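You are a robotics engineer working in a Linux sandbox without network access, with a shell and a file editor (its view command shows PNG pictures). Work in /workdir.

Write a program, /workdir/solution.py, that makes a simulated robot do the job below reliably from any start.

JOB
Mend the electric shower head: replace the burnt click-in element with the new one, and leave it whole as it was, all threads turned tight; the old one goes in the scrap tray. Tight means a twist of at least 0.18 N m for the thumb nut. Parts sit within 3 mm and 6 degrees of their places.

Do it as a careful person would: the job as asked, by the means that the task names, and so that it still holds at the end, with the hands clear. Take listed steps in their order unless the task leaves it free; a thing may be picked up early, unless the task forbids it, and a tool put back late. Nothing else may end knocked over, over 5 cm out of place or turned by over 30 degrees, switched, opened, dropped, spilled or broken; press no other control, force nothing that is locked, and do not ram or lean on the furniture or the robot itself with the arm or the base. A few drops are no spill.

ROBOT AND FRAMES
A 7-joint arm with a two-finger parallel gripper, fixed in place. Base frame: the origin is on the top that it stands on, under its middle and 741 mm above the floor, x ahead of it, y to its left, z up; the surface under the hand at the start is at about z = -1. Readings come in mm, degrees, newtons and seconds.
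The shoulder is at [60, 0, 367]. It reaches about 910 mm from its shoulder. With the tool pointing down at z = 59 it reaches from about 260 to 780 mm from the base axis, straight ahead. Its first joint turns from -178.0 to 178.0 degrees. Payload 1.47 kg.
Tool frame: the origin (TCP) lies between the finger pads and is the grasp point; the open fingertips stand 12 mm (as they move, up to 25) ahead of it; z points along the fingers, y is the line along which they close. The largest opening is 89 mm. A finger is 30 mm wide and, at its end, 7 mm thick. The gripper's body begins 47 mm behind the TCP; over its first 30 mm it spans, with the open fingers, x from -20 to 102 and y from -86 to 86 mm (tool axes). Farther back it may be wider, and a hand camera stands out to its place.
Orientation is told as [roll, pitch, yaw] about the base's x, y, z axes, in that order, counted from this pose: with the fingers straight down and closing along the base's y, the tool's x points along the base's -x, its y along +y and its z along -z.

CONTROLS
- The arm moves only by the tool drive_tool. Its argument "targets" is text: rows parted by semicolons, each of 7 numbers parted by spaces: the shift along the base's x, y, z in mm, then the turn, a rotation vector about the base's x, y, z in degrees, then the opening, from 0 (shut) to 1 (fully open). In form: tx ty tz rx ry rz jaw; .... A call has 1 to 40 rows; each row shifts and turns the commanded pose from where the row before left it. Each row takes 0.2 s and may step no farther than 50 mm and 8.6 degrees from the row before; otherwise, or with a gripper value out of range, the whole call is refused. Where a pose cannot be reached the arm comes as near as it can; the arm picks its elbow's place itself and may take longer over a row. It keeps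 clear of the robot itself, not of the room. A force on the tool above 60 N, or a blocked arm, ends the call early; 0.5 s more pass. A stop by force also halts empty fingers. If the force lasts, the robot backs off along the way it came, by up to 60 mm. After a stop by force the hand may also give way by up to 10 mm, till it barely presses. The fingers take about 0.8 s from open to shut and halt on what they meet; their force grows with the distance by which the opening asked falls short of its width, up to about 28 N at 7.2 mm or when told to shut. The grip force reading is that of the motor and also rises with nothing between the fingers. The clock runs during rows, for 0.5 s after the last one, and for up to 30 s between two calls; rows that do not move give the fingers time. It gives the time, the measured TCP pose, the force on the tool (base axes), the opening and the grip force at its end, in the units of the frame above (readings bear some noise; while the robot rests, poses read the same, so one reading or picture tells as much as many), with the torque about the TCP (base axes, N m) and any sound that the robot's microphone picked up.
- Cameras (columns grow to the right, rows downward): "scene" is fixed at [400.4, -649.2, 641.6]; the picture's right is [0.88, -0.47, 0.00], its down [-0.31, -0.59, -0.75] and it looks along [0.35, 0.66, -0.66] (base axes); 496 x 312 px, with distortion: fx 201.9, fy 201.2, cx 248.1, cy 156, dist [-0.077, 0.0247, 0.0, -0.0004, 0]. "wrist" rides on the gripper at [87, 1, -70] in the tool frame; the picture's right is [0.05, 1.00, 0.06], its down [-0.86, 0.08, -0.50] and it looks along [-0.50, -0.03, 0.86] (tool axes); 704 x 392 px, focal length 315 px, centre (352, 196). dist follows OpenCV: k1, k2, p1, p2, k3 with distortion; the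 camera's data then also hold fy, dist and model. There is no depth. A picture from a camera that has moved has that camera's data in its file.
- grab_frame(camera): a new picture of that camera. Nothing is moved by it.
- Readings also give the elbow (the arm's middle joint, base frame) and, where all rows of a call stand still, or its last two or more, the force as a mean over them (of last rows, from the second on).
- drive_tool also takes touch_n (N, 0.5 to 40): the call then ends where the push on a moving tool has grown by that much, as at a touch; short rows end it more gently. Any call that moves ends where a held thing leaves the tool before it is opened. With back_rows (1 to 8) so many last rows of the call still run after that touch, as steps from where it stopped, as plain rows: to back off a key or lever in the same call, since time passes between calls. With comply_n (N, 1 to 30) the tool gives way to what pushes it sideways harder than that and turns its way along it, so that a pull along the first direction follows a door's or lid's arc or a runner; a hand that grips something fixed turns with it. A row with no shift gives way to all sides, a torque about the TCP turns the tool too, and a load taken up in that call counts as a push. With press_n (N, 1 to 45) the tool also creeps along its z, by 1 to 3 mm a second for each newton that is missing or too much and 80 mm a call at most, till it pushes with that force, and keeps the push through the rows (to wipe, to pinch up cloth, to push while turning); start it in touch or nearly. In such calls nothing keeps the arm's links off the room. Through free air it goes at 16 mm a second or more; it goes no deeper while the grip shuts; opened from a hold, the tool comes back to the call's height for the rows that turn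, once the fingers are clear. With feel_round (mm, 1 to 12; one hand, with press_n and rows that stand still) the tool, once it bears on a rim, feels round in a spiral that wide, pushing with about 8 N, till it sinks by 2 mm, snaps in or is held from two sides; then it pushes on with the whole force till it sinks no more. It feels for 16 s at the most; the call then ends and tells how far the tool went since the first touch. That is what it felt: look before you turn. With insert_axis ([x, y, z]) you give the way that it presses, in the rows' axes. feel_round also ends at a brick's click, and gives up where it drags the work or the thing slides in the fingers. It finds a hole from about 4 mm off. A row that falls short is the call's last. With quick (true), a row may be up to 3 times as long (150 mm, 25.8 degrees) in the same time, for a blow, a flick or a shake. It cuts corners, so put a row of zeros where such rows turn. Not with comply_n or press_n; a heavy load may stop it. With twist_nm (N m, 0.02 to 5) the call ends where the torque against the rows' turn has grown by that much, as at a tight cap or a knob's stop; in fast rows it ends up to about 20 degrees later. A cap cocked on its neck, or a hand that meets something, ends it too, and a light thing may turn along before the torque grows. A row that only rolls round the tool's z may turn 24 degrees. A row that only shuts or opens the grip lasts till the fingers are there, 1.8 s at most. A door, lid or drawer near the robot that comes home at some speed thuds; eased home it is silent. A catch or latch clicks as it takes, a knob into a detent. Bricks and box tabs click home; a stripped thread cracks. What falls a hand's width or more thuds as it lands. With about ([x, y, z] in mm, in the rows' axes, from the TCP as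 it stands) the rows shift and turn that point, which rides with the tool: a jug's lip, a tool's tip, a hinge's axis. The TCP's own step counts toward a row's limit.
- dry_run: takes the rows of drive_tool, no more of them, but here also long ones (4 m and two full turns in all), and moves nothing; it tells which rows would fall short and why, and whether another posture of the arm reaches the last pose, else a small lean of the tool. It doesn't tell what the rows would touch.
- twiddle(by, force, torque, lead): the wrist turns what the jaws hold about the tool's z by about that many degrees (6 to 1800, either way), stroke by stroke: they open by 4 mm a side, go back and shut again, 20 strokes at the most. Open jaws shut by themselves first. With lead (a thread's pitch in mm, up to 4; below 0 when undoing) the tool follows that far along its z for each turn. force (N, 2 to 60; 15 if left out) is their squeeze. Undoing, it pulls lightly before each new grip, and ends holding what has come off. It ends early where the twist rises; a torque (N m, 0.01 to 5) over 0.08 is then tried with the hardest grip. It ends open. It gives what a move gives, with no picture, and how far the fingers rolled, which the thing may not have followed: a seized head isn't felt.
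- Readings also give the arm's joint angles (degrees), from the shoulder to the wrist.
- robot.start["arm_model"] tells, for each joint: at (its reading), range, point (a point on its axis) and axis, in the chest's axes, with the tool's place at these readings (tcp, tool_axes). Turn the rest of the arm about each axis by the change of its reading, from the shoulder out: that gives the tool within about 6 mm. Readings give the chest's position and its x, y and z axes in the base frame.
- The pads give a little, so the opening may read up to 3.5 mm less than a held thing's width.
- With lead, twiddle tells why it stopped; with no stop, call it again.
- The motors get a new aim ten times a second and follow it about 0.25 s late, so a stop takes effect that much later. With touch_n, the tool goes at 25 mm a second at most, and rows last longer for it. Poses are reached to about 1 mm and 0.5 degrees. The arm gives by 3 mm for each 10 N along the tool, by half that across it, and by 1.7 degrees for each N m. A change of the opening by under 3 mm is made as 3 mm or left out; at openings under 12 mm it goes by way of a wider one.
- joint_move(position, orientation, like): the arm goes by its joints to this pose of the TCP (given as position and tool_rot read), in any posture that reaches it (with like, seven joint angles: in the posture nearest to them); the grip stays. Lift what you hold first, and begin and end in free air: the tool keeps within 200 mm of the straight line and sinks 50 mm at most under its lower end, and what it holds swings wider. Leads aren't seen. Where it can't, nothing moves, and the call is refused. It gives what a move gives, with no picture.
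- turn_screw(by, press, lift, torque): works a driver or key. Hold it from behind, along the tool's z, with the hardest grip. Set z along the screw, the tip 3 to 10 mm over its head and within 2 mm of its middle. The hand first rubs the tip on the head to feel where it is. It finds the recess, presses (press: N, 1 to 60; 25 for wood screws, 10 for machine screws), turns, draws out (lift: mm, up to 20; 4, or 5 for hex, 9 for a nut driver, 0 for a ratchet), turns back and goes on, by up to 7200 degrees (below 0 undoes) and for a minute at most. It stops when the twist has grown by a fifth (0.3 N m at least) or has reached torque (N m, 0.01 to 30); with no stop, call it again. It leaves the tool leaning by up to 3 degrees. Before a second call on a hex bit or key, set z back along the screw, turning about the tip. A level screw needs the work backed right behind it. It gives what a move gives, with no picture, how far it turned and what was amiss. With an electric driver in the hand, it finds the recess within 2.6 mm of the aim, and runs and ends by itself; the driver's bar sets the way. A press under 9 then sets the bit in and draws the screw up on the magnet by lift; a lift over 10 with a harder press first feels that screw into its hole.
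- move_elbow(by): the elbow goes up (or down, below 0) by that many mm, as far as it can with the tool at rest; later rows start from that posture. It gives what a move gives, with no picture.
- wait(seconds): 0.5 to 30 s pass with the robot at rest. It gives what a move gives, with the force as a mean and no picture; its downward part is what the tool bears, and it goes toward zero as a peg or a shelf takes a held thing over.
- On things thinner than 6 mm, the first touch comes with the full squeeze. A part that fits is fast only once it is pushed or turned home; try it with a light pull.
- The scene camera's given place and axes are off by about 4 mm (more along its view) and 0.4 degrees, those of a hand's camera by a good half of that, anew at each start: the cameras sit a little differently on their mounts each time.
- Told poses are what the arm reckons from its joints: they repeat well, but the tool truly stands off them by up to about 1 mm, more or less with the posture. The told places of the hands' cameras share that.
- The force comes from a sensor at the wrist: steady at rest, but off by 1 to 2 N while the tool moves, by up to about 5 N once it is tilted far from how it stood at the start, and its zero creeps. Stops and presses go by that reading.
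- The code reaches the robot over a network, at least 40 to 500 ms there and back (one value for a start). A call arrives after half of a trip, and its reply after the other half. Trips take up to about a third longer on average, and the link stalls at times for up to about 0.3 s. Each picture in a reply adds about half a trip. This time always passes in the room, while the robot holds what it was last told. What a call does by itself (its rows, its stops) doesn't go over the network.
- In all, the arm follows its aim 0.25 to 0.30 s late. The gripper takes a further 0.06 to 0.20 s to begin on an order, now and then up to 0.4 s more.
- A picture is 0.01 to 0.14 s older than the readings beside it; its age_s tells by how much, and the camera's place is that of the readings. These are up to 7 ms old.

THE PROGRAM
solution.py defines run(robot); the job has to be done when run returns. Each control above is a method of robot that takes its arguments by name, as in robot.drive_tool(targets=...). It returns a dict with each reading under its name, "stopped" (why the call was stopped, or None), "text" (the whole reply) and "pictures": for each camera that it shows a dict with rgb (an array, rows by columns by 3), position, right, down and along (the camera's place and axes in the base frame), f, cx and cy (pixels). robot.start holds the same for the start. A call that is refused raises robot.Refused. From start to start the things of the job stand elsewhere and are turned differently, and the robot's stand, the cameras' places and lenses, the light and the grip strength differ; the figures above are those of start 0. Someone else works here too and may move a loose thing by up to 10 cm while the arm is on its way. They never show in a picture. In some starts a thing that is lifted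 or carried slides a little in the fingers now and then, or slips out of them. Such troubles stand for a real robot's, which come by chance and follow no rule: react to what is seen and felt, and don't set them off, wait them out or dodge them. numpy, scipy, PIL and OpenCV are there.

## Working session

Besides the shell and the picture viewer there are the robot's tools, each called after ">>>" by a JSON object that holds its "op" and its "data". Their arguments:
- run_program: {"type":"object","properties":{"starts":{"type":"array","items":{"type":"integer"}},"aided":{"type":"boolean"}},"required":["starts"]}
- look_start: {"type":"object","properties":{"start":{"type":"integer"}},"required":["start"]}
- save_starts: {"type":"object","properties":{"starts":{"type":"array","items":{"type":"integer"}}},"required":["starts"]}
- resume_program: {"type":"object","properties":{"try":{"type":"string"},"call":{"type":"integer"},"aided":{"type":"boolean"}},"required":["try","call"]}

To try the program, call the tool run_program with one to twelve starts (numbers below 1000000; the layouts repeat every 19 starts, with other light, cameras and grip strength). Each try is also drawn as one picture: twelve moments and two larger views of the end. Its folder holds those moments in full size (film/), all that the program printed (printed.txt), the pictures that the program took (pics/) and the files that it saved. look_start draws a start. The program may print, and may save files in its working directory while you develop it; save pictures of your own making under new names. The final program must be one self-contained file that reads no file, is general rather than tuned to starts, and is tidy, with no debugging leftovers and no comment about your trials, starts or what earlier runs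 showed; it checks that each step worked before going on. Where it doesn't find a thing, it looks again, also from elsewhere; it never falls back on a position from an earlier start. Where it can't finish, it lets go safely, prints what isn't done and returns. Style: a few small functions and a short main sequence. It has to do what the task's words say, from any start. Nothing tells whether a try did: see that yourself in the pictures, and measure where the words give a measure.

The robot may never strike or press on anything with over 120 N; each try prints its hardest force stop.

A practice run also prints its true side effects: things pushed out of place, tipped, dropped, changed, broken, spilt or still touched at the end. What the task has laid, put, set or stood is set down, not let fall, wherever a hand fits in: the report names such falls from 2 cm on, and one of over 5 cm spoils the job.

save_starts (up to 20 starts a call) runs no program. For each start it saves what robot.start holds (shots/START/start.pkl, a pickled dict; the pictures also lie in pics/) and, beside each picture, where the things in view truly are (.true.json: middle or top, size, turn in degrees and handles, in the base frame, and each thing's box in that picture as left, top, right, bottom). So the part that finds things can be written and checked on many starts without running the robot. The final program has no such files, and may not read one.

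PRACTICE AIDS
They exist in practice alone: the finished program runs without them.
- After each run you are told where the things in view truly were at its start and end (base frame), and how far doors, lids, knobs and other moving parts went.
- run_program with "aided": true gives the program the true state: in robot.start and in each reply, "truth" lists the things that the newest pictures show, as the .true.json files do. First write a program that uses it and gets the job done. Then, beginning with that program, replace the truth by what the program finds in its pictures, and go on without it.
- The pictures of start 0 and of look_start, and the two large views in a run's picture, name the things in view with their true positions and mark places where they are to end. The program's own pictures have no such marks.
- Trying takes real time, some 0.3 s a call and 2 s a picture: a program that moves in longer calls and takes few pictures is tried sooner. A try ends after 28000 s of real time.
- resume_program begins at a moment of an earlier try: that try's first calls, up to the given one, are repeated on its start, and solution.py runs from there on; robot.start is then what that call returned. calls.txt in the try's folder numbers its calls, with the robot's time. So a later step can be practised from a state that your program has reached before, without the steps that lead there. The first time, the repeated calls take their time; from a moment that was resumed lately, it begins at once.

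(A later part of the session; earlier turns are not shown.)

```bash
cd /workdir && L=runs/037_start1/log.txt; grep HEAD $L; grep "SHOT.*seated new" $L; awk '/SHOT.*over spacer/{p++} p{print} /Trying/{if(p>1) exit}' $L | sed 's/ j [-0-9 ]*/ /' | grep -E 'SHOT|touch=4|press|seated' | cut -c1-210;  L=runs/037_start15/log.txt; grep HEAD $L; grep "SHOT.*seated new" $L; awk '/SHOT.*over spacer/{p++} p{print} /Trying/{if(p) exit}' $L | sed 's/ j [-0-9 ]*/ /' | cut -c1-210; L=runs/037_start6/log.txt; grep HEAD $L; awk '/SHOT.*over new/{p++} p{print} /Trying/{if(p) exit}' $L | sed 's/ j [-0-9 ]*/ /' | cut -c1-150
```

```text
HEAD [452.33 292.79 129.9 ] 14.2590819387014 1.0560855215891116
SHOT 40 seated new element true-thought [-0.33  0.21  6.89] yaw 14.0 tilt 0
SHOT 44 over spacer true-thought [ 0.44 -0.59  0.71] yaw 12.0 tilt 0
  m t 719.2 n 5 touch=4 p 452.7 292.9 106.3 d 0.3 0.1 0.1 tw 33 ln 0 F -0.4 -0.1 0.2 Tz 0.01 w 38.9 
  m t 721.1 n 8 touch=4,compl=1.5 p 452.3 293.4 97.8 d -0.1 0.6 0.0 tw 33 ln 0 F -0.6 -0.3 0.3 Tz 0.01 w 38.9 TOUCH 7: 
  m t 738.4 n 2 press=8,feel_=4 p 452.6 292.7 97.9 d 0.0 0.0 2.4 tw 32 ln 0 F -2.8 -1.0 11.5 Tz 0.05 w 38.9 
seated spacer 4.16
SHOT 45 parked spacer true-thought [ 0.   -0.04  0.3 ] yaw -48.0 tilt 0
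  m t 759.6 n 9 touch=4 p 406.7 95.1 18.2 d -0.0 0.1 -0.1 tw -15 ln 0 F -0.8 -0.1 0.1 Tz 0.0 w 57.8 
SHOT 48 over spacer true-thought [0.32 1.18 0.3 ] yaw 11.0 tilt 0
  m t 770.0 n 5 touch=4 p 452.2 292.8 106.2 d -0.0 0.2 0.2 tw 22 ln 0 F -0.8 0.1 0.0 Tz 0.0 w 39.6 
  m t 771.9 n 8 touch=4,compl=1.5 p 452.0 292.7 97.8 d -0.2 0.1 0.0 tw 22 ln 0 F -0.8 -0.2 0.4 Tz 0.0 w 39.6 TOUCH 7: 
  m t 789.1 n 2 press=8,feel_=4 p 451.7 290.6 97.9 d 0.0 0.0 2.3 tw 25 ln 1 F 1.6 15.2 3.9 Tz -0.01 w 39.6 
seated spacer 4.36
HEAD [505.26 113.07 134.  ] 4.24984960186714 1.0868185918051159
SHOT 62 seated new element true-thought [-0.26 -0.07 10.53] yaw 5.0 tilt 0
SHOT 66 over spacer true-thought [-0.32 -0.65 -0.62] yaw 4.0 tilt 0
  m t 1244.4 n 6 touch=4 p 505.5 113.0 106.7 d 0.2 0.1 -0.2 tw -55 ln 0 F 0.6 0.0 -0.6 Tz 0.0 w 40.8 
  m t 1246.2 n 8 touch=4,compl=1.5 p 506.0 113.4 101.9 d 0.7 0.5 0.0 tw -55 ln 0 F 0.4 0.0 -0.1 Tz 0.0 w 40.8 TOUCH 5: 
  m t 1263.5 n 2 press=8,feel_=4 p 505.6 111.0 101.9 d 0.0 0.0 2.2 tw -55 ln 1 F 0.3 1.4 6.3 Tz 0.0 w 40.8 
seated spacer 7.77
  m t 1265.3 n 5  p 503.9 109.4 119.1 d -1.7 -1.6 -2.8 tw -55 ln 1 F 0.5 -0.1 -1.3 Tz 0.01 w 40.8 
Trying again: the spacer does not go down
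HEAD [479.31 -88.66 135.  ] -30.0739337861296 1.0557291522672023
SHOT 35 over new element true-thought [-1.21  0.25  0.25] yaw 82.0 tilt 0
  m t 565.2 n 17 touch=2 p 480.0 -88.7 82.8 d 0.6 -0.0 -0.0 tw -105 ln 0 F 0.3 0.0 0.3 Tz 0.01 w 24.0 TOUCH 10 
  m t 573.7 n 29 press=5,twist=0.05 p 481.0 -89.3 82.9 d 0.0 0.0 1.3 tw -66 ln 0 F 0.3 0.6 4.5 Tz -0.01 w 24.0 
  m t 579.7 n 29 press=5,twist=0.05 p 479.5 -88.5 76.4 d 0.0 0.0 0.0 tw -33 ln 0 F 0.1 -0.2 0.9 Tz 0.01 w 24.0 TWIST 27 
  m t 581.8 n 7 press=5 p 479.7 -88.6 76.4 d 0.0 0.0 1.4 tw -36 ln 0 F -0.8 0.5 3.8 Tz 0.0 w 24.0 
  m t 583.8 n 29 press=5,twist=0.05 p 479.5 -88.6 76.4 d 0.0 0.0 0.0 tw -32 ln 0 F 0.2 0.1 1.2 Tz 0.0 w 24.0 TWIST 7: 
  m t 585.9 n 7 press=5 p 479.7 -88.7 76.4 d 0.0 0.0 1.3 tw -35 ln 0 F -0.6 0.4 3.7 Tz 0.01 w 24.0 
  m t 587.9 n 29 press=5,twist=0.05 p 479.5 -88.6 76.4 d 0.0 0.0 0.0 tw -32 ln 0 F 0.4 0.0 0.8 Tz 0.0 w 23.6 TWIST 7: 
  m t 589.9 n 7 press=5 p 479.8 -88.8 76.3 d 0.0 0.0 1.6 tw -35 ln 0 F -1.6 1.0 5.8 Tz 0.0 w 23.6 
  m t 592.0 n 29 press=5,twist=0.05 p 479.8 -88.8 76.4 d 0.0 0.0 0.0 tw -31 ln 0 F 0.2 0.2 0.7 Tz 0.01 w 23.6 TWIST 8: 
  m t 594.1 n 7 press=5 p 480.0 -88.9 76.3 d 0.0 0.0 1.5 tw -34 ln 0 F -1.6 0.6 5.6 Tz 0.01 w 23.6 
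  m t 596.2 n 29 press=5,twist=0.05 p 479.7 -88.9 76.4 d 0.0 0.0 0.0 tw -30 ln 0 F 0.6 -0.1 0.8 Tz -0.01 w 23.6 TWIST 7: 
  m t 598.2 n 7 press=5 p 480.0 -88.9 76.3 d 0.0 0.0 1.5 tw -33 ln 0 F -1.8 0.0 5.7 Tz 0.0 w 23.6 
  m t 600.2 n 29 press=5,twist=0.05 p 479.8 -88.9 76.4 d 0.0 0.0 0.0 tw -30 ln 0 F 0.2 0.0 0.9 Tz 0.0 w 23.6 TWIST 7: 
  m t 602.3 n 7 press=5 p 480.0 -89.0 76.2 d 0.0 0.0 1.5 tw -33 ln 0 F -1.5 0.7 5.6 Tz 0.0 w 23.6 
  m t 604.3 n 29 press=5,twist=0.05 p 479.8 -89.0 76.3 d 0.0 0.0 0.0 tw -30 ln 0 F 0.1 0.0 0.9 Tz 0.0 w 23.6 TWIST 7: 
  m t 606.4 n 7 press=5 p 480.0 -89.1 76.2 d 0.0 0.0 1.5 tw -33 ln 0 F -1.5 0.6 5.5 Tz 0.01 w 23.6 
  m t 608.4 n 29 press=5,twist=0.05 p 479.9 -89.0 76.3 d 0.0 0.0 0.0 tw -29 ln 0 F 0.2 -0.2 1.0 Tz 0.0 w 24.0 TWIST 7: 
  m t 610.5 n 7 press=5 p 480.1 -89.1 76.2 d 0.0 0.0 1.5 tw -32 ln 0 F -1.8 0.5 5.3 Tz 0.0 w 24.0 
  m t 612.5 n 29 press=5,twist=0.05 p 479.9 -89.1 76.3 d 0.0 0.0 0.0 tw -29 ln 0 F 0.2 -0.2 1.0 Tz 0.0 w 24.0 TWIST 7: 
  m t 614.5 n 7 press=5 p 480.1 -89.2 76.2 d 0.0 0.0 1.5 tw -32 ln 0 F -2.1 0.3 5.5 Tz 0.0 w 24.0 
  m t 616.5 n 29 press=5,twist=0.05 p 479.9 -89.1 76.3 d 0.0 0.0 0.0 tw -28 ln 0 F 0.2 0.0 0.7 Tz 0.0 w 24.0 TWIST 7: 
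  m t 618.6 n 7 press=5 p 480.2 -89.3 76.2 d 0.0 0.0 1.5 tw -31 ln 0 F -1.5 0.2 5.6 Tz 0.0 w 24.0 
  m t 620.6 n 29 press=5,twist=0.05 p 480.0 -89.3 76.3 d 0.0 0.0 0.0 tw -27 ln 0 F -0.2 -0.1 1.0 Tz 0.0 w 24.0 TWIST 7: 
  m t 622.7 n 7 press=5 p 480.3 -89.3 76.2 d 0.0 0.0 1.5 tw -31 ln 0 F -1.7 0.2 5.6 Tz 0.0 w 24.0 
  m t 623.6 n 1  p 480.1 -89.4 76.2 d 0.0 -0.2 -0.1 tw -30 ln 0 F -0.1 -0.3 1.0 Tz 0.0 w 24.0 
  m t 624.5 n 1  p 480.2 -89.3 76.3 d 0.2 -0.0 -0.2 tw -30 ln 0 F -0.1 -0.3 1.0 Tz 0.0 w 24.0 
  m t 625.4 n 1  p 480.3 -89.3 78.5 d 0.3 -0.0 -0.3 tw -30 ln 0 F -0.1 0.0 0.2 Tz 0.0 w 24.0 
  m t 626.8 n 4 touch=5 p 479.9 -89.0 85.2 d -0.1 0.3 -0.6 tw -30 ln 0 F 0.1 -0.4 0.4 Tz 0.0 w 24.0 
  m t 628.3 n 4  p 480.0 -89.0 105.1 d -0.0 0.3 -0.7 tw -30 ln 0 F 0.3 -0.3 0.3 Tz -0.01 w 24.0 
Trying again: the new element did not click in
```

```bash
cd /workdir && ls && wc -l dev/*.py && cat dev/job.py
```

```text
__pycache__
bak
dev
pics
runs
shots
solution.py
start0
tmp
   92 dev/bench.py
   39 dev/dbg.py
   34 dev/e1.py
   10 dev/e2.py
   17 dev/e3.py
   85 dev/e4.py
   21 dev/e5.py
   19 dev/e6.py
   24 dev/e7.py
  281 dev/hand.py
  135 dev/head.py
  315 dev/job.py
   62 dev/lib0.py
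  174 dev/parts.py
  222 dev/plan.py
   17 dev/slip.py
   89 dev/view.py
 1636 total


# ---------------------------------------------------------------- picking up and putting down

def square_grip(part, middle, twist=0.0):
    """The grip from straight above on a standing part."""
    return Grip(middle + part.grip_height * UP, downward(easy_yaw(middle) + twist), part.width, part.width + 16, UP)


def close_on(hand, part, grip):
    """Comes in the last bit and grips; backs off if the fingers don't find the part as expected."""
    hand.line(grip.place, 5, touch_n=4)
    if np.linalg.norm(hand.place - grip.place) < 3.5:
        hand.grip(0)
        if min(part.width, grip.width) - 4 < hand.width < grip.width + 3.2:
            return hand.take(part)
        hand.grip(grip.opening)
    hand.line(grip.place + 45 * grip.way)
    raise Missed(f"the {part.name} was not gripped")


def pick_up(hand, bench, part, grip):
    travel(hand, bench, grip.place + 45 * grip.way, grip.axes, grip.opening)
    score, middle, _ = match(bench, part, [bench.hide_others(hand.view("hover " + part.name), part)], part.middle, [part.frame], 8, 1.0)[0]
    SEEN(part, score, middle, part.frame)
    if score < 0.4 or apart(middle, part.middle) > 5:
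        raise Missed(f"the {part.name} has moved")
    close_on(hand, part, grip)
    bench.parts.remove(part)
    hand.line(grip.place + 45 * grip.way, 10)


def set_down(hand, bench, part, rests, levels=(0.0,)):
    """Lowers the part onto the easiest of the rests till it bears, which is at one of `levels` above it, and lets go."""
    (place, axes), last = best_drop(hand, bench, rests), np.inf
    travel(hand, bench, place + (max(levels) + 16) * UP, axes)
    while hand.line(at(hand.aim, place[2] - 8), 1.5, touch_n=1.5):
        height = hand.place[2] - place[2]
        part.below = min(levels, key=lambda z: abs(height - z))
        if abs(height - part.below) < 2 or last - height < 1.2:
            break
        last = height
    LOG("set down", part.name, hand.place[2] - place[2])
    hand.release()
    bench.parts.add(part)
    hand.rise(45)
    SHOT(hand, "parked", part)


def park(hand, bench, part):
    set_down(hand, bench, part, rests_for(bench, part), (0.0, part.below))


def move(hand, bench, part, put=None):
    """Takes the part from wherever it is, regrips till it hangs upright in a square grip, and has `put` place it.

    Without `put` it is left standing, ready for that grip. A part that is missed or lost is looked for and taken anew.
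    """
    failed = []
    for _ in range(16):
        try:
            if hand.held:
                park(hand, bench, part)
            if part not in bench.parts:
                (unscrew if part.name == "thumb nut" else lift_out)(hand, bench, part)
                return put(hand, bench, part)
            locate(hand, bench, part)
            grip = best_grip(bench, part, failed)
            square = not part.tilt and grip.axes[2, 2] < -0.999
            if square and not put:
                return
            failed.append(grip)
            pick_up(hand, bench, part, grip)
            failed.clear()
            if square:
                return put(hand, bench, part)
        except Missed as miss:
            print(f"Trying again: {miss}")
            fell_over_seat = 0 < apart(part.middle, part.seat) < 25
            if not hand.held and not fell_over_seat:
                bench.parts.add(part)
    raise Trouble(f"the {part.name} could not be brought to its place")


# ---------------------------------------------------------------- the nuts

def stroke(hand, sense, **options):
    """Turns the nut by two thirds of a turn, following its thread; a sense of 1 undoes it."""
    return hand.drive([hand.still(0)] + [[0, 0, sense / 15, 0, 0, 24 * sense, 0]] * 10, **options)


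def wind_back(hand, place, twist):
    """Lets go of the nut and turns the open hand to this twist."""
    opening = hand.width + 11
    hand.drive([[0, 0, hand.place[2] - hand.aim[2], 0, 0, 0, hand.opening], hand.still(opening)])
    hand.settle()
    count = int(abs(twist - hand.twist) / 23.9) + 1
    centring = [*place - hand.aim, *swing(hand.aim_axes[:, 2], -UP), opening]
    hand.drive([centring] + [[0, 0, 0, 0, 0, (twist - hand.twist) / count, opening]] * count + [hand.still()] * 2)
    hand.settle()


def lifts_off(hand):
    """Whether the held part follows a light pull."""
    z = hand.place[2]
    hand.line(at(hand.aim, z + 2.5))
    if hand.place[2] > z + 1.5:
        hand.rise(7, 2, touch_n=5)
    return hand.place[2] > z + 6


def grip_in_seat(hand, bench, part, twist=0.0, above=0.0):
    """Grips the part where it sits in the head; returns the place of that grip."""
    part.note(part.seat, bench.head.axes)
    grip = square_grip(part, part.seat + above * UP, twist)
    travel(hand, bench, grip.place + 28 * UP, grip.axes, grip.opening)
    close_on(hand, part, grip)
    return grip.place


def unscrew(hand, bench, nut):
    place = grip_in_seat(hand, bench, nut, -120, 1)
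    for count in range(1, 18):
        stroke(hand, 1)
        if count > 3 and lifts_off(hand):
            return
        wind_back(hand, place + min(count * 2 / 3, 6) * UP, -120)
    raise Trouble("a thumb nut does not come off")


def screw_on(hand, bench, nut):
    """Starts the nut on its stud and runs it down till it is snug."""
    axes, turns = downward(easy_yaw(nut.seat) + 120), 0
    home = nut.seat - axes @ hand.hold[0]
    lower_into(hand, bench, nut, home + 6 * bench.head.scale * UP, axes, 3)
    for count in range(1, 20):
        stopped = stroke(hand, -1, twist_nm=0.12, **({"press_n": 3} if count < 3 else {}))
        turns += (120 - hand.twist) / 360
        if count == 3 and lifts_off(hand):
            raise Missed("the thumb nut did not take its thread")
        if stopped and turns > 3 and hand.twist > 50:
            LOG("turns", turns)
            hand.release()
            hand.rise(45)
            return SHOT(hand, "snug", nut)
        wind_back(hand, home + max(6 - turns, 0) * UP, 120)
    raise Trouble("a thumb nut does not run down")


def tighten(hand, bench, nut):
    """Turns till the wrist feels well over the twist asked for, as far as the pads can give that."""
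    for _ in range(4):
        place, felt = grip_in_seat(hand, bench, nut, 50, -1), 0
        while felt < TIGHT + 0.14 and hand.twist > -50:
            hand.drive([[0, 0, 0, 0, 0, -4, 0]])
            felt = max(felt, hand.torque[2])
        LOG("felt", felt, hand.twist)
        hand.release()
        hand.rise(45)
        if felt > TIGHT + 0.03:
            return SHOT(hand, "tight", nut)
    raise Trouble("a thumb nut does not come tight")


# ---------------------------------------------------------------- the parts inside

def lift_out(hand, bench, part):
    """Pulls the part out of its seat, no harder than it takes."""
    place = grip_in_seat(hand, bench, part)
    for force in range(10, 48, 4):
        hand.bear(-force)
        if hand.place[2] > place[2] + 5:
            if hand.line(at(hand.aim, place[2] + part.depth + part.below + 12), 4, touch_n=30):
                break
            return
    raise Trouble(f"the {part.name} does not come out")


def open_head(hand, bench):
    """Takes the parts over the element out and parks them; returns them in that order."""
    plate, restrictor, strainer, chamber, spacer = stack = [Part(name, bench.head) for name in list(KINDS)[1:6]]
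    # The chamber may stick to the strainer. The height at which the strainer comes to rest tells whether it did.
    strainer.below = strainer.seat[2] - strainer.half - chamber.seat[2] + chamber.half
    for part in stack:
        if part is not chamber or not strainer.below:
            STEP("out " + part.name, hand)
            move(hand, bench, part, park)
    return [part for part in stack if part in bench.parts]


def lower_into(hand, bench, part, place, axes, depth):
    """Brings the held part down to `place`, giving way sideways for the last `depth` mm and feeling round if it sits up."""
    travel(hand, bench, place + (depth + 18) * UP, axes)
    SHOT(hand, "over", part)
    hand.line(place + (depth + 3) * UP, 3, touch_n=4)
    hand.line(place - 3 * UP, 2, touch_n=4, comply_n=1.5)
    if hand.place[2] > place[2] + 1.8:
        hand.drive([hand.still()] * 2, press_n=8, feel_round=4)
    LOG("seated", part.name, hand.place[2] - place[2])
    if hand.place[2] > place[2] + 1.8:
        hand.line(at(hand.aim, place[2] + depth + 18), 5)
        raise Missed(f"the {part.name} does not go down")


def put_back(hand, bench, part):
    """Seats the part, turned as it was unless the wrist needs it a third of a turn further."""
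    poses = [hand.pose_for(part.seat, turn(angle * UP) @ bench.head.axes) for angle in (0, 120, 240)]
    place, axes = min(poses, key=lambda pose: max(strain(*pose), 0.9))
    lower_into(hand, bench, part, place, downward(heading(-axes[:, 0])), max(part.depth, part.below))
    for force in (6, 6, 0):
        hand.bear(force)
    hand.release()
    hand.rise(45)
    SHOT(hand, "seated", part)


def click_in(hand, bench, element):
    """Turns the new element on its socket till the plug drops into the slot, and presses it home."""
    def entered():
        return hand.place[2] < home[2] + 3.5

    axes = downward(easy_yaw(element.seat) - 105)
    home = element.seat - axes @ hand.hold[0]
    travel(hand, bench, home + 25 * UP, axes)
    SHOT(hand, "over", element)
    hand.heard = ""
    hand.line(home, 1.5, touch_n=2)
    for _ in range(12):
        if entered() or hand.twist > 90:
            break
        if hand.drive([hand.still()] * 3 + [[0, 0, 0, 0, 0, 1.5, 0]] * 26, press_n=5, twist_nm=0.05) and not entered():
            hand.drive([[0, 0, 0, 0, 0, -1, 0]] * 3 + [hand.still()] * 4, press_n=5)
    for force in (*range(8, 45, 4), 45, 45):
        if entered() and "snap" not in hand.heard:
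            hand.bear(force)
    hand.bear(0)
    hand.bear(0)
    if "snap" not in hand.heard and lifts_off(hand):
        hand.rise(20, 5)
        raise Missed("the new element did not click in")
    hand.release()
    hand.rise(45)
    SHOT(hand, "seated", element)


def scrap(hand, bench, tray):
    """Pulls the burnt element out of its socket, stands it in the tray, and sees that it is there."""
    def stand_in_tray(hand, bench, part):
        locate(hand, bench, tray)
        floor = at(tray.middle, bench.top + 3)
        set_down(hand, bench, part, [(np.hypot(x, y) / 15, part.at_rest(floor + tray.frame @ [x, y, 0], 0, yaw))
                                     for x, y, yaw in product((0, -24, 24), (0, -16, 16), range(0, 360, 15))])

    element = Part("burnt element", bench.head)
    for _ in range(3):
        with suppress(NotFound):
            move(hand, bench, element, stand_in_tray)
        bench.parts.remove(element)
        view = locate(hand, bench, tray)
        area = np.nansum(bench.likeness(view.colours(tray.middle + plane(np.zeros(3), 42, 1.0) @ tray.frame.T), "dark"))
        LOG("in tray", area)
        bench.parts.add(element)
        if area > 200:
            return
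    raise Trouble("the burnt element is not in the tray")


# ---------------------------------------------------------------- the job

def size_up(hand):
    """Finds the head, feels its height, and maps the bench with the tray and the new element on it."""
    head = find_head(hand)
    hand.go(head.centre + 45 * UP, downward(easy_yaw(head.centre)), 0)
    hand.grip(0)
    if not hand.rise(-28, 1, touch_n=2) or abs(hand.place[2] - tip_length(0) - head.centre[2]) > 4:
        raise Trouble("the shower head is not where it was seen")
    head.centre[2] = hand.place[2] - tip_length(0)
    hand.rise(180, 40)
    bench = Bench(head)
    KEEP(head, hand)
    views, tray, new = bench.survey(hand), Part("scrap tray", head), Part("new element", head)
    for part in tray, new:
        fits = [sight(bench, part, [bench.hide_others(view, part)], view.points(view.centre, bench.top), 300) for view in views]
        part.note(*max(fits, key=lambda fit: fit[0])[1:])
        bench.parts.add(part)
        locate(hand, bench, part)
    return bench, tray, new


@safely
def run(robot):
    hand = Hand(robot)
    bench, tray, new = size_up(hand)
    nuts = [Part("thumb nut", bench.head, NUT_RADIUS * level(angle)[:2]) for angle in NUT_ANGLES]
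    STEP("stand", hand)
    move(hand, bench, new)
    for nut in nuts:
        STEP("unscrew", hand)
        move(hand, bench, nut, park)
    parked = open_head(hand, bench)
    STEP("scrap", hand)
    scrap(hand, bench, tray)
    STEP("click", hand)
    move(hand, bench, new, click_in)
    for part in reversed(parked):
        STEP("back " + part.name, hand)
        move(hand, bench, part, put_back)
    for nut in reversed(nuts):
        STEP("screw", hand)
        move(hand, bench, nut, screw_on)
    for nut in nuts:
        STEP("tighten", hand)
        tighten(hand, bench, nut)
    travel(hand, bench, *hand.overhead(bench.head.centre, 300))
    STEP("DONE", hand)
```

```bash
cd /workdir && cat dev/hand.py dev/plan.py
```

```text
from collections import namedtuple
from contextlib import suppress
from functools import lru_cache
from itertools import chain, product

import cv2
import numpy as np
from scipy import ndimage, optimize
from scipy.spatial import cKDTree
from scipy.spatial.transform import Rotation

UP = np.array([0.0, 0.0, 1.0])
SHOULDER = np.array([60.0, 0.0, 367.0])
FINGERS_DOWN = np.diag([-1.0, 1.0, -1.0])
FULL_OPENING = 88.8
TIGHT = 0.18  # N m
GIVE = np.array([0.13, 0.13, 0.33])  # of the arm, in mm per newton

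Grip = namedtuple("Grip", "place axes width opening way")


class Trouble(Exception):
    """A step did not work."""


class Missed(Trouble):
    """A part or the hand is not where, or not as, it should be; the step can be tried again."""


class NotFound(Trouble):
    """A part is nowhere to be seen on the bench."""


def turn(vector):
    return Rotation.from_rotvec(vector, degrees=True).as_matrix()


def turn_vector(matrix):
    return Rotation.from_matrix(matrix).as_rotvec(degrees=True)


def wrap(angle, period=360.0):
    return (angle + period / 2) % period - period / 2


def level(angle):
    """Level unit vector(s) at that angle from the base's x."""
    a = np.radians(angle)
    return np.stack([np.cos(a), np.sin(a), 0 * a], -1)


def heading(vector):
    return np.degrees(np.arctan2(vector[1], vector[0]))


def unit(vector):
    return vector / np.linalg.norm(vector, axis=-1, keepdims=True)


def at(place, z):
    return np.array([place[0], place[1], z])


def apart(a, b):
    return np.hypot(a[0] - b[0], a[1] - b[1])


def swing(a, b):
    """The shortest rotation vector that takes direction a to b."""
    cross = np.cross(a, b)
    size = np.linalg.norm(cross)
    return cross / max(size, 1e-9) * np.degrees(np.arctan2(size, a @ b))


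def downward(yaw, lean=0.0):
    """Tool axes with the fingers down; a lean raises the camera's side."""
    return turn(yaw * UP) @ turn([0, lean, 0]) @ FINGERS_DOWN


def easy_yaw(place):
    """The yaw at which the last joint is in the middle of its range."""
    return heading(at(place, 0) - SHOULDER) + 180


def tip_length(opening):
    """How far the fingertips stand ahead of the TCP."""
    return np.interp(opening, [0, 10, 25, 40, 55, 70, 89], [24.6, 25.2, 25.5, 24.7, 22.6, 19.1, 13.0])


def to_polar(place, axes):
    """A pose as (bearing, radius, height, twist from the easy yaw, lean sideways, lean inward)."""
    bearing, lean = heading(place - SHOULDER), swing(-UP, axes[:, 2])
    twist = wrap(heading((turn(-lean) @ axes)[:, 0]) - bearing)
    return np.array([bearing, apart(place, SHOULDER), place[2], twist, lean @ level(bearing), lean @ level(bearing + 90)])


def from_polar(q):
    lean = q[4] * level(q[0]) + q[5] * level(q[0] + 90)
    return at(SHOULDER + q[1] * level(q[0]), q[2]), turn(lean) @ downward(q[0] + 180 + q[3])


def arc(start, end, count):
    """The `count` poses that lead from one pose to another, round the robot."""
    return [from_polar(q) for q in np.linspace(to_polar(*start), to_polar(*end), count + 1)[1:]]


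def steps(start, end, longest):
    """The (shift, turn) rows along that arc, as few as the limits allow."""
    for count in range(1, 200):
        poses = [start] + arc(start, end, count)
        rows = np.array([[*p1 - p0, *turn_vector(r1 @ r0.T)] for (p0, r0), (p1, r1) in zip(poses, poses[1:])])
        if np.linalg.norm(rows[:, :3], axis=1).max() < longest and np.linalg.norm(rows[:, 3:], axis=1).max() < 8.4:
            return rows


class Arm:
    """The chain of joints, by the robot's own model of it."""

    def __init__(self, start):
        self.model, self.chest = start["arm_model"], np.array(start["chest position"])

    def pose(self, joints):
        place, axes = np.array(self.model["tcp"]), np.transpose(self.model["tool_axes"])
        turns = turn((joints - self.model["at"])[:, None] * self.model["axis"])
        for point, rotation in zip(self.model["point"][::-1], turns[::-1]):
            place, axes = point + rotation @ (place - point), rotation @ axes
        return self.chest + place, axes

    def posture(self, place, axes, like=None):
        """Joint angles for a pose: near `like`, or else with the elbow up and the wrist unwound."""
        def misses(joints):
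            there, turned = self.pose(joints)
            return np.r_[there - place, 5 * turn_vector(turned @ axes.T), 0.02 * (joints - like)]

        if like is None:
            bearing, _, _, twist, _, lean = to_polar(place, axes)
            like = [bearing - twist / 7, 20, twist / 7, 120, 0, 35 + lean, -twist]
        return optimize.least_squares(misses, like, ftol=1e-4).x


class Hand:
    """Moves the tool and keeps track of the pose that it was last told."""

    def __init__(self, robot):
        self.robot, self.arm, self.now = robot, Arm(robot.start), robot.start
        self.aim, self.aim_axes = self.place, self.axes
        self.opening = self.width
        self.mount, self.idle = np.zeros(6), self.force
        self.held, self.hold, self.heard = None, None, ""
        camera = robot.grab_frame(camera="wrist")["pictures"]["wrist"]
        self.eye = self.axes.T @ (camera["position"] - self.place)
        self.gaze = self.axes.T @ unit(camera["along"] - 0.08 * camera["down"])

    place = property(lambda self: np.array(self.now["position"], float))
    force = property(lambda self: np.array(self.now.get("mean force", self.now["wrist_force"]), float))
    torque = property(lambda self: np.array(self.now["wrist_torque"], float))
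    width = property(lambda self: self.now["width"])
    joints = property(lambda self: self.now["joint angles"])
    twist = property(lambda self: to_polar(self.aim, self.aim_axes)[3])

    @property
    def axes(self):
        return Rotation.from_euler("xyz", self.now["tool_rot"], degrees=True).as_matrix() @ FINGERS_DOWN

    def drive(self, rows, **options):
        """Runs rows of (shift, turn, opening in mm); returns why they were stopped, if they were."""
        rows = np.round(np.array(rows, float), 3)
        text = "; ".join(" ".join(f"{v:.3f}" for v in (*r[:6], np.clip(r[6] / FULL_OPENING, 0, 1))) for r in rows)
        self.now = self.robot.drive_tool(targets=text, **options)
        self.opening = rows[-1, 6]
        shift = rows[:, :3].sum(0)
        stopped = self.now["stopped"] or ("out of reach" if "out of reach" in self.now["text"] else None)
        if stopped and "touch_n" in options and not rows[:, 3:6].any() and "row's line" in stopped:
            self.aim = self.aim + unit(shift) * (unit(shift) @ (self.place - self.aim))
        elif stopped or "press_n" in options or "comply_n" in options:
            self.aim, self.aim_axes = self.place - (0 if stopped else 0.3 * self.force[2] * UP), self.axes
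        else:
            self.aim = self.aim + shift
            for row in rows:
                self.aim_axes = turn(row[3:6]) @ self.aim_axes
        MOVED(self, rows, options)
        self.listen()
        return stopped

    def listen(self):
        self.heard += self.now.get("heard", "")
        if self.held and (self.width < 5 or "left the tool" in self.now["text"]):
            self.release()
            raise Missed("the part slipped out of the fingers")

    def still(self, opening=None):
        return [0, 0, 0, 0, 0, 0, self.opening if opening is None else opening]

    def grip(self, opening):
        self.drive([self.still(opening)])

    def line(self, place, step=20.0, **options):
        """A straight move that keeps the tool's axes."""
        shift = place - self.aim
        n = int(np.clip(np.ceil(np.linalg.norm(shift) / step), 1, 40))
        return self.drive([[*shift / n, 0, 0, 0, self.opening]] * n, **options)

    def rise(self, by, step=20.0, **options):
        return self.line(self.aim + by * UP, step, **options)

    def bear(self, force):
        """Shifts the tool till what it touches pushes it up with about this force, and no longer sideways."""
        self.line(self.aim + GIVE * (self.force - self.idle - force * UP))

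    def take(self, part):
        """Notes how the part sits between the fingers."""
        self.held, self.hold = part, ((part.middle - self.place) @ self.axes * [1, 0, 1], self.axes.T @ part.frame)

    def release(self, spare=16):
        """Opens the fingers, and notes where that leaves the part."""
        if self.held:
            self.held.note(self.place + self.axes @ self.hold[0], self.axes @ self.hold[1])
        self.held = None
        self.grip(self.width + spare)

    def pose_for(self, middle, frame):
        """The tool pose that brings the held part to this one."""
        axes = frame @ self.hold[1].T
        return middle - axes @ self.hold[0], axes

    def load(self):
        """The held part, with what may hang under it, as balls in the tool frame."""
        if not self.held:
            return np.zeros((0, 4))
        points = np.vstack([self.held.points] + [rod(min(self.held.radius + 25, 45), 0, -self.held.half - self.held.below)] * bool(self.held.below))
        return np.pad(self.hold[0] + points @ self.hold[1].T, ((0, 0), (0, 1)))

    def settle(self):
        """In free air the tool stands where it was told: takes up any difference."""
        miss = self.place - self.aim
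        self.aim = self.aim + miss * (1.0 if np.linalg.norm(miss) > 1.5 else 0.2)
        miss = turn_vector(self.axes @ self.aim_axes.T)
        self.aim_axes = turn(miss * (1.0 if np.linalg.norm(miss) > 0.7 else 0.2)) @ self.aim_axes
        self.idle = self.force

    def go(self, place, axes=None, opening=None, via=()):
        """A move through free air, on arcs round the robot; slower with a part in the hand."""
        poses = [(self.aim, self.aim_axes), *via, (place, self.aim_axes if axes is None else axes)]
        rows = [[*row, self.opening if opening is None else opening]
                for leg in zip(poses, poses[1:]) for row in steps(*leg, 22 if self.held else 40)]
        for first in range(0, len(rows), 40):
            stopped = self.drive(rows[first:first + 40])
            if stopped:
                raise (Missed if "reach" in stopped else Trouble)(stopped)
        self.settle()

    def jump(self, place, axes):
        """Goes to a pose by the joints, which also undoes any winding up of the arm."""
        angles = Rotation.from_matrix(axes @ FINGERS_DOWN).as_euler("xyz", degrees=True)
        try:
            self.now = self.robot.joint_move(position=place.tolist(), orientation=angles.tolist(),
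                                             like=self.arm.posture(place, axes).tolist())
        except self.robot.Refused:
            LOG("REFUSED")
            return self.go(place, axes)
        self.aim, self.aim_axes = place, axes
        self.settle()
        MOVED(self, [], {'JUMP': "%.1f/%.0f" % (np.linalg.norm(place - self.place), abs(self.arm.posture(place, axes) - self.joints).max())})
        self.listen()
        if self.now["stopped"]:
            raise Trouble(self.now["stopped"])

    def view(self, tag=""):
        reply = self.robot.grab_frame(camera="wrist")
        SAVE(self, reply, tag, self.mount)
        return View(reply["pictures"]["wrist"], (self.place, self.axes), self.width, self.mount)

    def viewpoint(self, target, distance, pitch=0.0, twist=0.0):
        """The tool pose from which the camera sees `target`; at a pitch of 30 it looks straight down."""
        axes = downward(easy_yaw(target) + twist, pitch)
        return target - axes @ (self.eye + distance * self.gaze), axes

    def overhead(self, target, height):
        radius = apart(target, SHOULDER)
        short = radius - np.clip(radius, 400, 740)
        return self.viewpoint(target, np.hypot(short, height), 26 + np.degrees(np.arctan2(short, height)))


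# ---------------------------------------------------------------- planning

def box_balls(low, high, step, radius=0.0):
    spans = [np.linspace(a + radius, b - radius, int(np.ceil((b - a - 2 * radius) / step)) + 1) for a, b in zip(low, high)]
    return np.array([[*point, radius] for point in product(*spans)])


@lru_cache
def hand_balls(opening):
    """Balls (centre, radius) that fill the fingers, the gripper's body, the camera and the wrist, in the tool frame."""
    fingers = [box_balls(*box, *size) for box, size in zip(finger_boxes(opening), ((6, 0), (8, 2), (14, 4), (16, 4)) * 2)]
    body = [((-24, -56, -135), (30, 56, -45)), ((-58, -28, -135), (0, 28, -74)), ((20, -35, -115), (108, 35, -50))]
    return np.vstack(fingers + [box_balls(*box, 16, 10) for box in body] + [[[0, 0, z, 42] for z in range(-150, -260, -20)]])


def balls_at(place, axes, opening, load=np.zeros((0, 4))):
    """The hand, its load and the near end of the forearm as balls in the base frame."""
    balls = np.vstack([hand_balls(round(opening)), load])
    wrist = place - 247 * axes[:, 2]
    hinge = unit(np.cross(axes[:, 2], at(wrist - SHOULDER, 0)))
    joint = wrist + 76 * np.cross(axes[:, 2], hinge)
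    forearm = [joint + a * hinge + b * unit(SHOULDER + 50 * UP - joint) for a, b in product((-40, 0, 40), (0, 45, 90, 135))]
    return np.vstack([place + balls[:, :3] @ axes.T, forearm]), np.r_[balls[:, 3], [45] * 12]


def room_at(bench, place, axes, opening, but=None, load=np.zeros((0, 4))):
    """How far the hand is from the things on the bench, and from its top."""
    centres, radii = balls_at(place, axes, opening, load)
    return (bench.clearance(centres, but) - radii).min(), (centres[:, 2] - radii).min() - bench.top


def strain(place, axes):
    """How awkward a pose is for the arm; infinite where it is out of reach."""
    wrist = place - 247 * axes[:, 2] - SHOULDER
    along = wrist @ axes[:, 2]
    stretch = np.hypot(along, np.sqrt(wrist @ wrist - along ** 2) - 76)
    inner = np.hypot(wrist[0], wrist[1])
    bearing, _, _, twist, *lean = to_polar(place, axes)
    twist, lean = abs(twist) / 120, np.linalg.norm(lean) / 60
    behind = ramp(bearing + 15 * (twist + lean), 85, 105)
    if stretch > 648 or inner < 205 or twist > 1.15:
        return np.inf
    return twist ** 2 + lean ** 2 + 4 * (twist * lean) ** 2 + ramp(stretch, 590, 640) + ramp(inner, 270, 200) + 2 * behind


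def effort(bench, part, place, axes, opening, way=UP):
    """The cost of coming in to this pose from the direction `way`; infinite where it can't be done."""
    cost = max(strain(place, axes), strain(place + 45 * way, axes))
    for offset in (0 * way, 22 * way, 45 * way, 45 * way + 35 * UP, 45 * way + 70 * UP):
        if cost < np.inf:
            room, height = room_at(bench, place + offset, axes, opening, part)
            cost += np.inf if room < 1 or height < 0.5 else 4 / room * (1 if offset.any() else 2)
    return cost


def tip_depth(axes, width):
    """How far the lowest corner of the fingertips is under the TCP."""
    return 15 * abs(axes[2, 0]) - tip_length(width) * axes[2, 2]


def upright_grips(part):
    """Grips (penalty, place, axes, width, opening) on a standing part; a leaning hand is only for moving it to a better place."""
    for twist, lean in product(range(-105, 106, 15), (0, -20, 20, 40, 55)):
        axes = downward(easy_yaw(part.middle) + twist, lean)
        pinch = part.middle + (part.grip_height - tip_length(part.width) + 11) * UP
        yield (8 if lean else 0), pinch - (tip_length(part.width) - 11) * axes[:, 2], axes, part.width, part.width + 18


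def least_tilt(part, place, axes):
    """How near to upright the part can be put down from this grip."""
    for tilt in part.tilts:
        raising = turn((tilt - part.tilt) * part.frame[:, 1])
        height = ((place - part.middle - part.points @ part.frame.T) @ raising[2]).max() + max(part.drops(tilt))
        raised = raising @ axes
        if tilt == part.tilt or (height > tip_depth(raised, part.width) + 0.8 and raised[2, 0] > -0.6 and raised[2, 2] < -0.49):
            return tilt


def waist_grips(part, top):
    """Grips across a toppled part, with the pads clear of its wider pieces; those that can raise it come first."""
    waist, tip = part.middle + part.waist * part.frame[:, 2], tip_length(part.width)
    waist[2] = max(waist[2], top + 8.2)
    wider = part.middle + part.points[abs(part.points[:, 1]) > part.width / 2 + 0.7] @ part.frame.T
    for turned, lean in product((0, 180), np.arange(-45, 61, 7.5)):
        axes, options = downward(part.yaw + turned, -lean if turned else lean), []
        for across, depth in product(range(-10, 11, 2), (3, 4.5, 6.5, 9, 12)):
            place = waist - axes @ [across, 0, tip - depth]
            x, _, z = ((wider - place) @ axes).T
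            if place[2] - tip_depth(axes, part.width) > top + 1.8 and not ((abs(x) < 16.5) & (z < tip + 1.5)).any():
                tilt = least_tilt(part, place, axes)
                options.append((bool(tilt) + tilt / 30 + 3 / min(depth, 15 - abs(across)), place))
        if options and (lean < 50 or abs(to_polar(waist, axes)[3]) < 20):
            penalty, place = min(options, key=lambda option: option[0])
            for aside in (0, -5, 5, -8, 8):
                yield penalty + (aside / 6) ** 2, place + aside * axes[:, 1], axes, part.width, part.width + 18


def end_grips(part, top):
    """Grips on a toppled part from end to end or from corner to corner, for where its sides are out of reach."""
    points = part.points @ part.frame.T
    for turned, slant in product((90, -90), range(-55, 56, 11)):
        yaw = part.yaw + turned + slant
        across = points @ level(yaw + 90)
        width, ends = np.ptp(across), [points[across > across.max() - 1].mean(0), points[across < across.min() + 1].mean(0)]
        for lean, aside in product(range(-50, 51, 5), (0, -6, 6, -11, 11)):
            axes = downward(yaw, lean)
            pinch = part.middle + at(np.mean(ends, 0), 0) - aside * axes[:, 0]
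            depth = (top + 2 + tip_depth(axes, width) - pinch[2]) / -axes[2, 2]
            spread = abs(at(ends[0] - ends[1], 0) @ axes) / 2
            margin = min(tip_length(width) - depth - spread[2], 15 - abs(aside) - spread[0])
            if margin > 3 and width + 9 < FULL_OPENING:
                yield 2.5 + part.tilt / 30 + abs(slant) / 12 + 8 / margin, pinch - depth * axes[:, 2], axes, width, width + 9


def best_grip(bench, part, failed=()):
    """The easiest Grip on the part where it now rests, unlike the ones that failed."""
    grips = [*waist_grips(part, bench.top), *end_grips(part, bench.top)] if part.tilt else upright_grips(part)
    best = np.inf, None
    for penalty, place, axes, width, opening in sorted(grips, key=lambda g: g[0] + strain(*g[1:3])):
        penalty += 2 * sum(apart(place, grip.place) < 15 and np.linalg.norm(axes - grip.axes) < 0.8 for grip in failed)
        for extra, way in ((0, UP), (0.5, -axes[:, 2])):
            if penalty + extra + strain(place, axes) < best[0]:
                cost = penalty + extra + effort(bench, part, place, axes, opening, way)
                best = min(best, (cost, Grip(place, axes, width, opening, way)), key=lambda b: b[0])
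    LOG("grip cost", part.name, best[0])
    if best[1] is None:
        raise Trouble(f"the {part.name} lies where the hand can't get at it")
    return best[1]


def free_spots(bench, part):
    """Bare places (penalty, place) for the part: before its seat, and the roomier the better. The plate has first choice."""
    spots, bare = bench.grid[::2, ::2].reshape(-1, 3), bench.room[::2, ::2].ravel()
    spare, plate = np.minimum(bare + 10, bench.clearance(spots)) - part.radius, Part("spray plate", bench.head)
    if plate.name not in (other.name for other in bench.parts | {part}):
        spare = np.minimum(spare, apart(spots.T, next(free_spots(bench, plate))[1]) - plate.radius - part.radius)
    penalty = (apart(spots.T, part.seat - 50 * bench.head.axes[:, 1]) / 100 + 3 * ramp(abs(apart(spots.T, SHOULDER) - 450), 150, 250)
               + 3 * ramp(spare, 45, 10) + 2 * ramp(bench.clearance(spots + 110 * UP), 110, 60) + np.where(spare > 12, 0, np.inf))
    for _ in range(12):
        spot = spots[penalty.argmin()]
        yield penalty.min(), spot
        penalty[apart(spots.T, spot) < 50] = np.inf


def clearing(bench, part):
    """A place near by with room for a hand that comes in low from the robot's side, or leans the other way."""
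    def cost(spot):
        low, back = (effort(bench, part, spot + 32 * UP, downward(easy_yaw(spot), lean), part.width + 18) for lean in (60, -33))
        return min(low, 20) + min(back, 10) + apart(spot, part.middle) / 500

    return min(bench.grid[::8, ::8][bench.room[::8, ::8] > 60], key=cost)


def best_drop(hand, bench, rests):
    """Of these (penalty, (middle, frame)) for the held part, the tool pose for the easiest."""
    best = np.inf, None
    poses = [(penalty, hand.pose_for(*rest)) for penalty, rest in rests]
    for penalty, pose in sorted(poses, key=lambda p: p[0] + strain(*p[1])):
        if penalty + strain(*pose) < best[0]:
            best = min(best, (penalty + effort(bench, hand.held, *pose, hand.width + 16), pose), key=lambda b: b[0])
    LOG("drop cost", hand.held.name, best[0])
    if best[1] is None:
        raise Trouble(f"there is no way to put the {hand.held.name} down")
    return best[1]


def rests_for(bench, part):
    """Standing at a free place; or else, for a toppled part, in the open and tilted toward the robot."""
    for (penalty, spot), yaw, gap in product(free_spots(bench, part), range(0, 360, 15), part.drops(0)):
        yield penalty + gap, part.at_rest(spot + (gap - part.below) * UP, 0, yaw)
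    spot = clearing(bench, part) if part.tilt else None
    for tilt in part.tilts[1:part.tilts.index(part.tilt) + 1]:
        for yaw, gap in product(range(-180, 180, 10), part.drops(tilt)):
            yield 12 + tilt / 15 + abs(yaw) / 25 + gap / 3, part.at_rest(spot + gap * UP, tilt, easy_yaw(spot) + yaw)


def legs(start, end):
    """Poses that split a way into pieces short enough for joint moves."""
    change = to_polar(*end) - to_polar(*start)
    return arc(start, end, 1 + int(max(abs(change[0]) / 70, np.linalg.norm(change[4:]) / 45)))


def joint_path(hand, start, end):
    """The poses that the tool passes in those joint moves."""
    joints = hand.arm.posture(*start, like=hand.joints)
    for leg in legs(start, end):
        for joints in np.linspace(joints, hand.arm.posture(*leg), 16):
            yield hand.arm.pose(joints)


def carry(hand, bench, place, axes):
    """Takes the held part to this pose, as low over the bench as the things on it allow."""
    def clear_height(spot, turned):
        for z in np.arange(min(hand.aim[2], place[2], 400), 420, 8):
            if min(room_at(bench, at(spot, z), turned, hand.width, load=hand.load())) > 22:
                break
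        return z

    start = hand.aim, hand.aim_axes
    poses = [start] + arc(start, (place, axes), len(steps(start, (at(place, hand.aim[2]), axes), 14)))
    needed = ndimage.maximum_filter([hand.aim[2], *(clear_height(*pose) for pose in poses), place[2]], 3)[1:-1]
    heights = [max(needed - 14 * abs(np.arange(len(poses)) - index)) for index in range(len(poses))]
    hand.go(place, axes, via=[(at(spot, z), turned) for (spot, turned), z in zip(poses, heights)])


def travel(hand, bench, place, axes, opening=FULL_OPENING):
    """Goes to this pose clear of everything. An empty hand goes up, across by its joints, and down while it opens."""
    if hand.held:
        return carry(hand, bench, place, axes)
    for z in np.arange(min(hand.aim[2], place[2], 400), 420, 12):
        start, end = (at(hand.aim, max(z, hand.aim[2])), hand.aim_axes), (at(place, max(z, place[2])), axes)
        poses = chain([start], arc(start, end, 24), joint_path(hand, start, end))
        if all(min(room_at(bench, *pose, max(hand.width, opening))) > 14 for pose in poses):
            break
    if z > hand.aim[2] + 1:
        hand.go(*start)
    for leg in legs(start, end):
        hand.jump(*leg)
    if np.linalg.norm(hand.aim - place) > 1 or opening != hand.opening:
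        hand.go(place, axes, opening)
```

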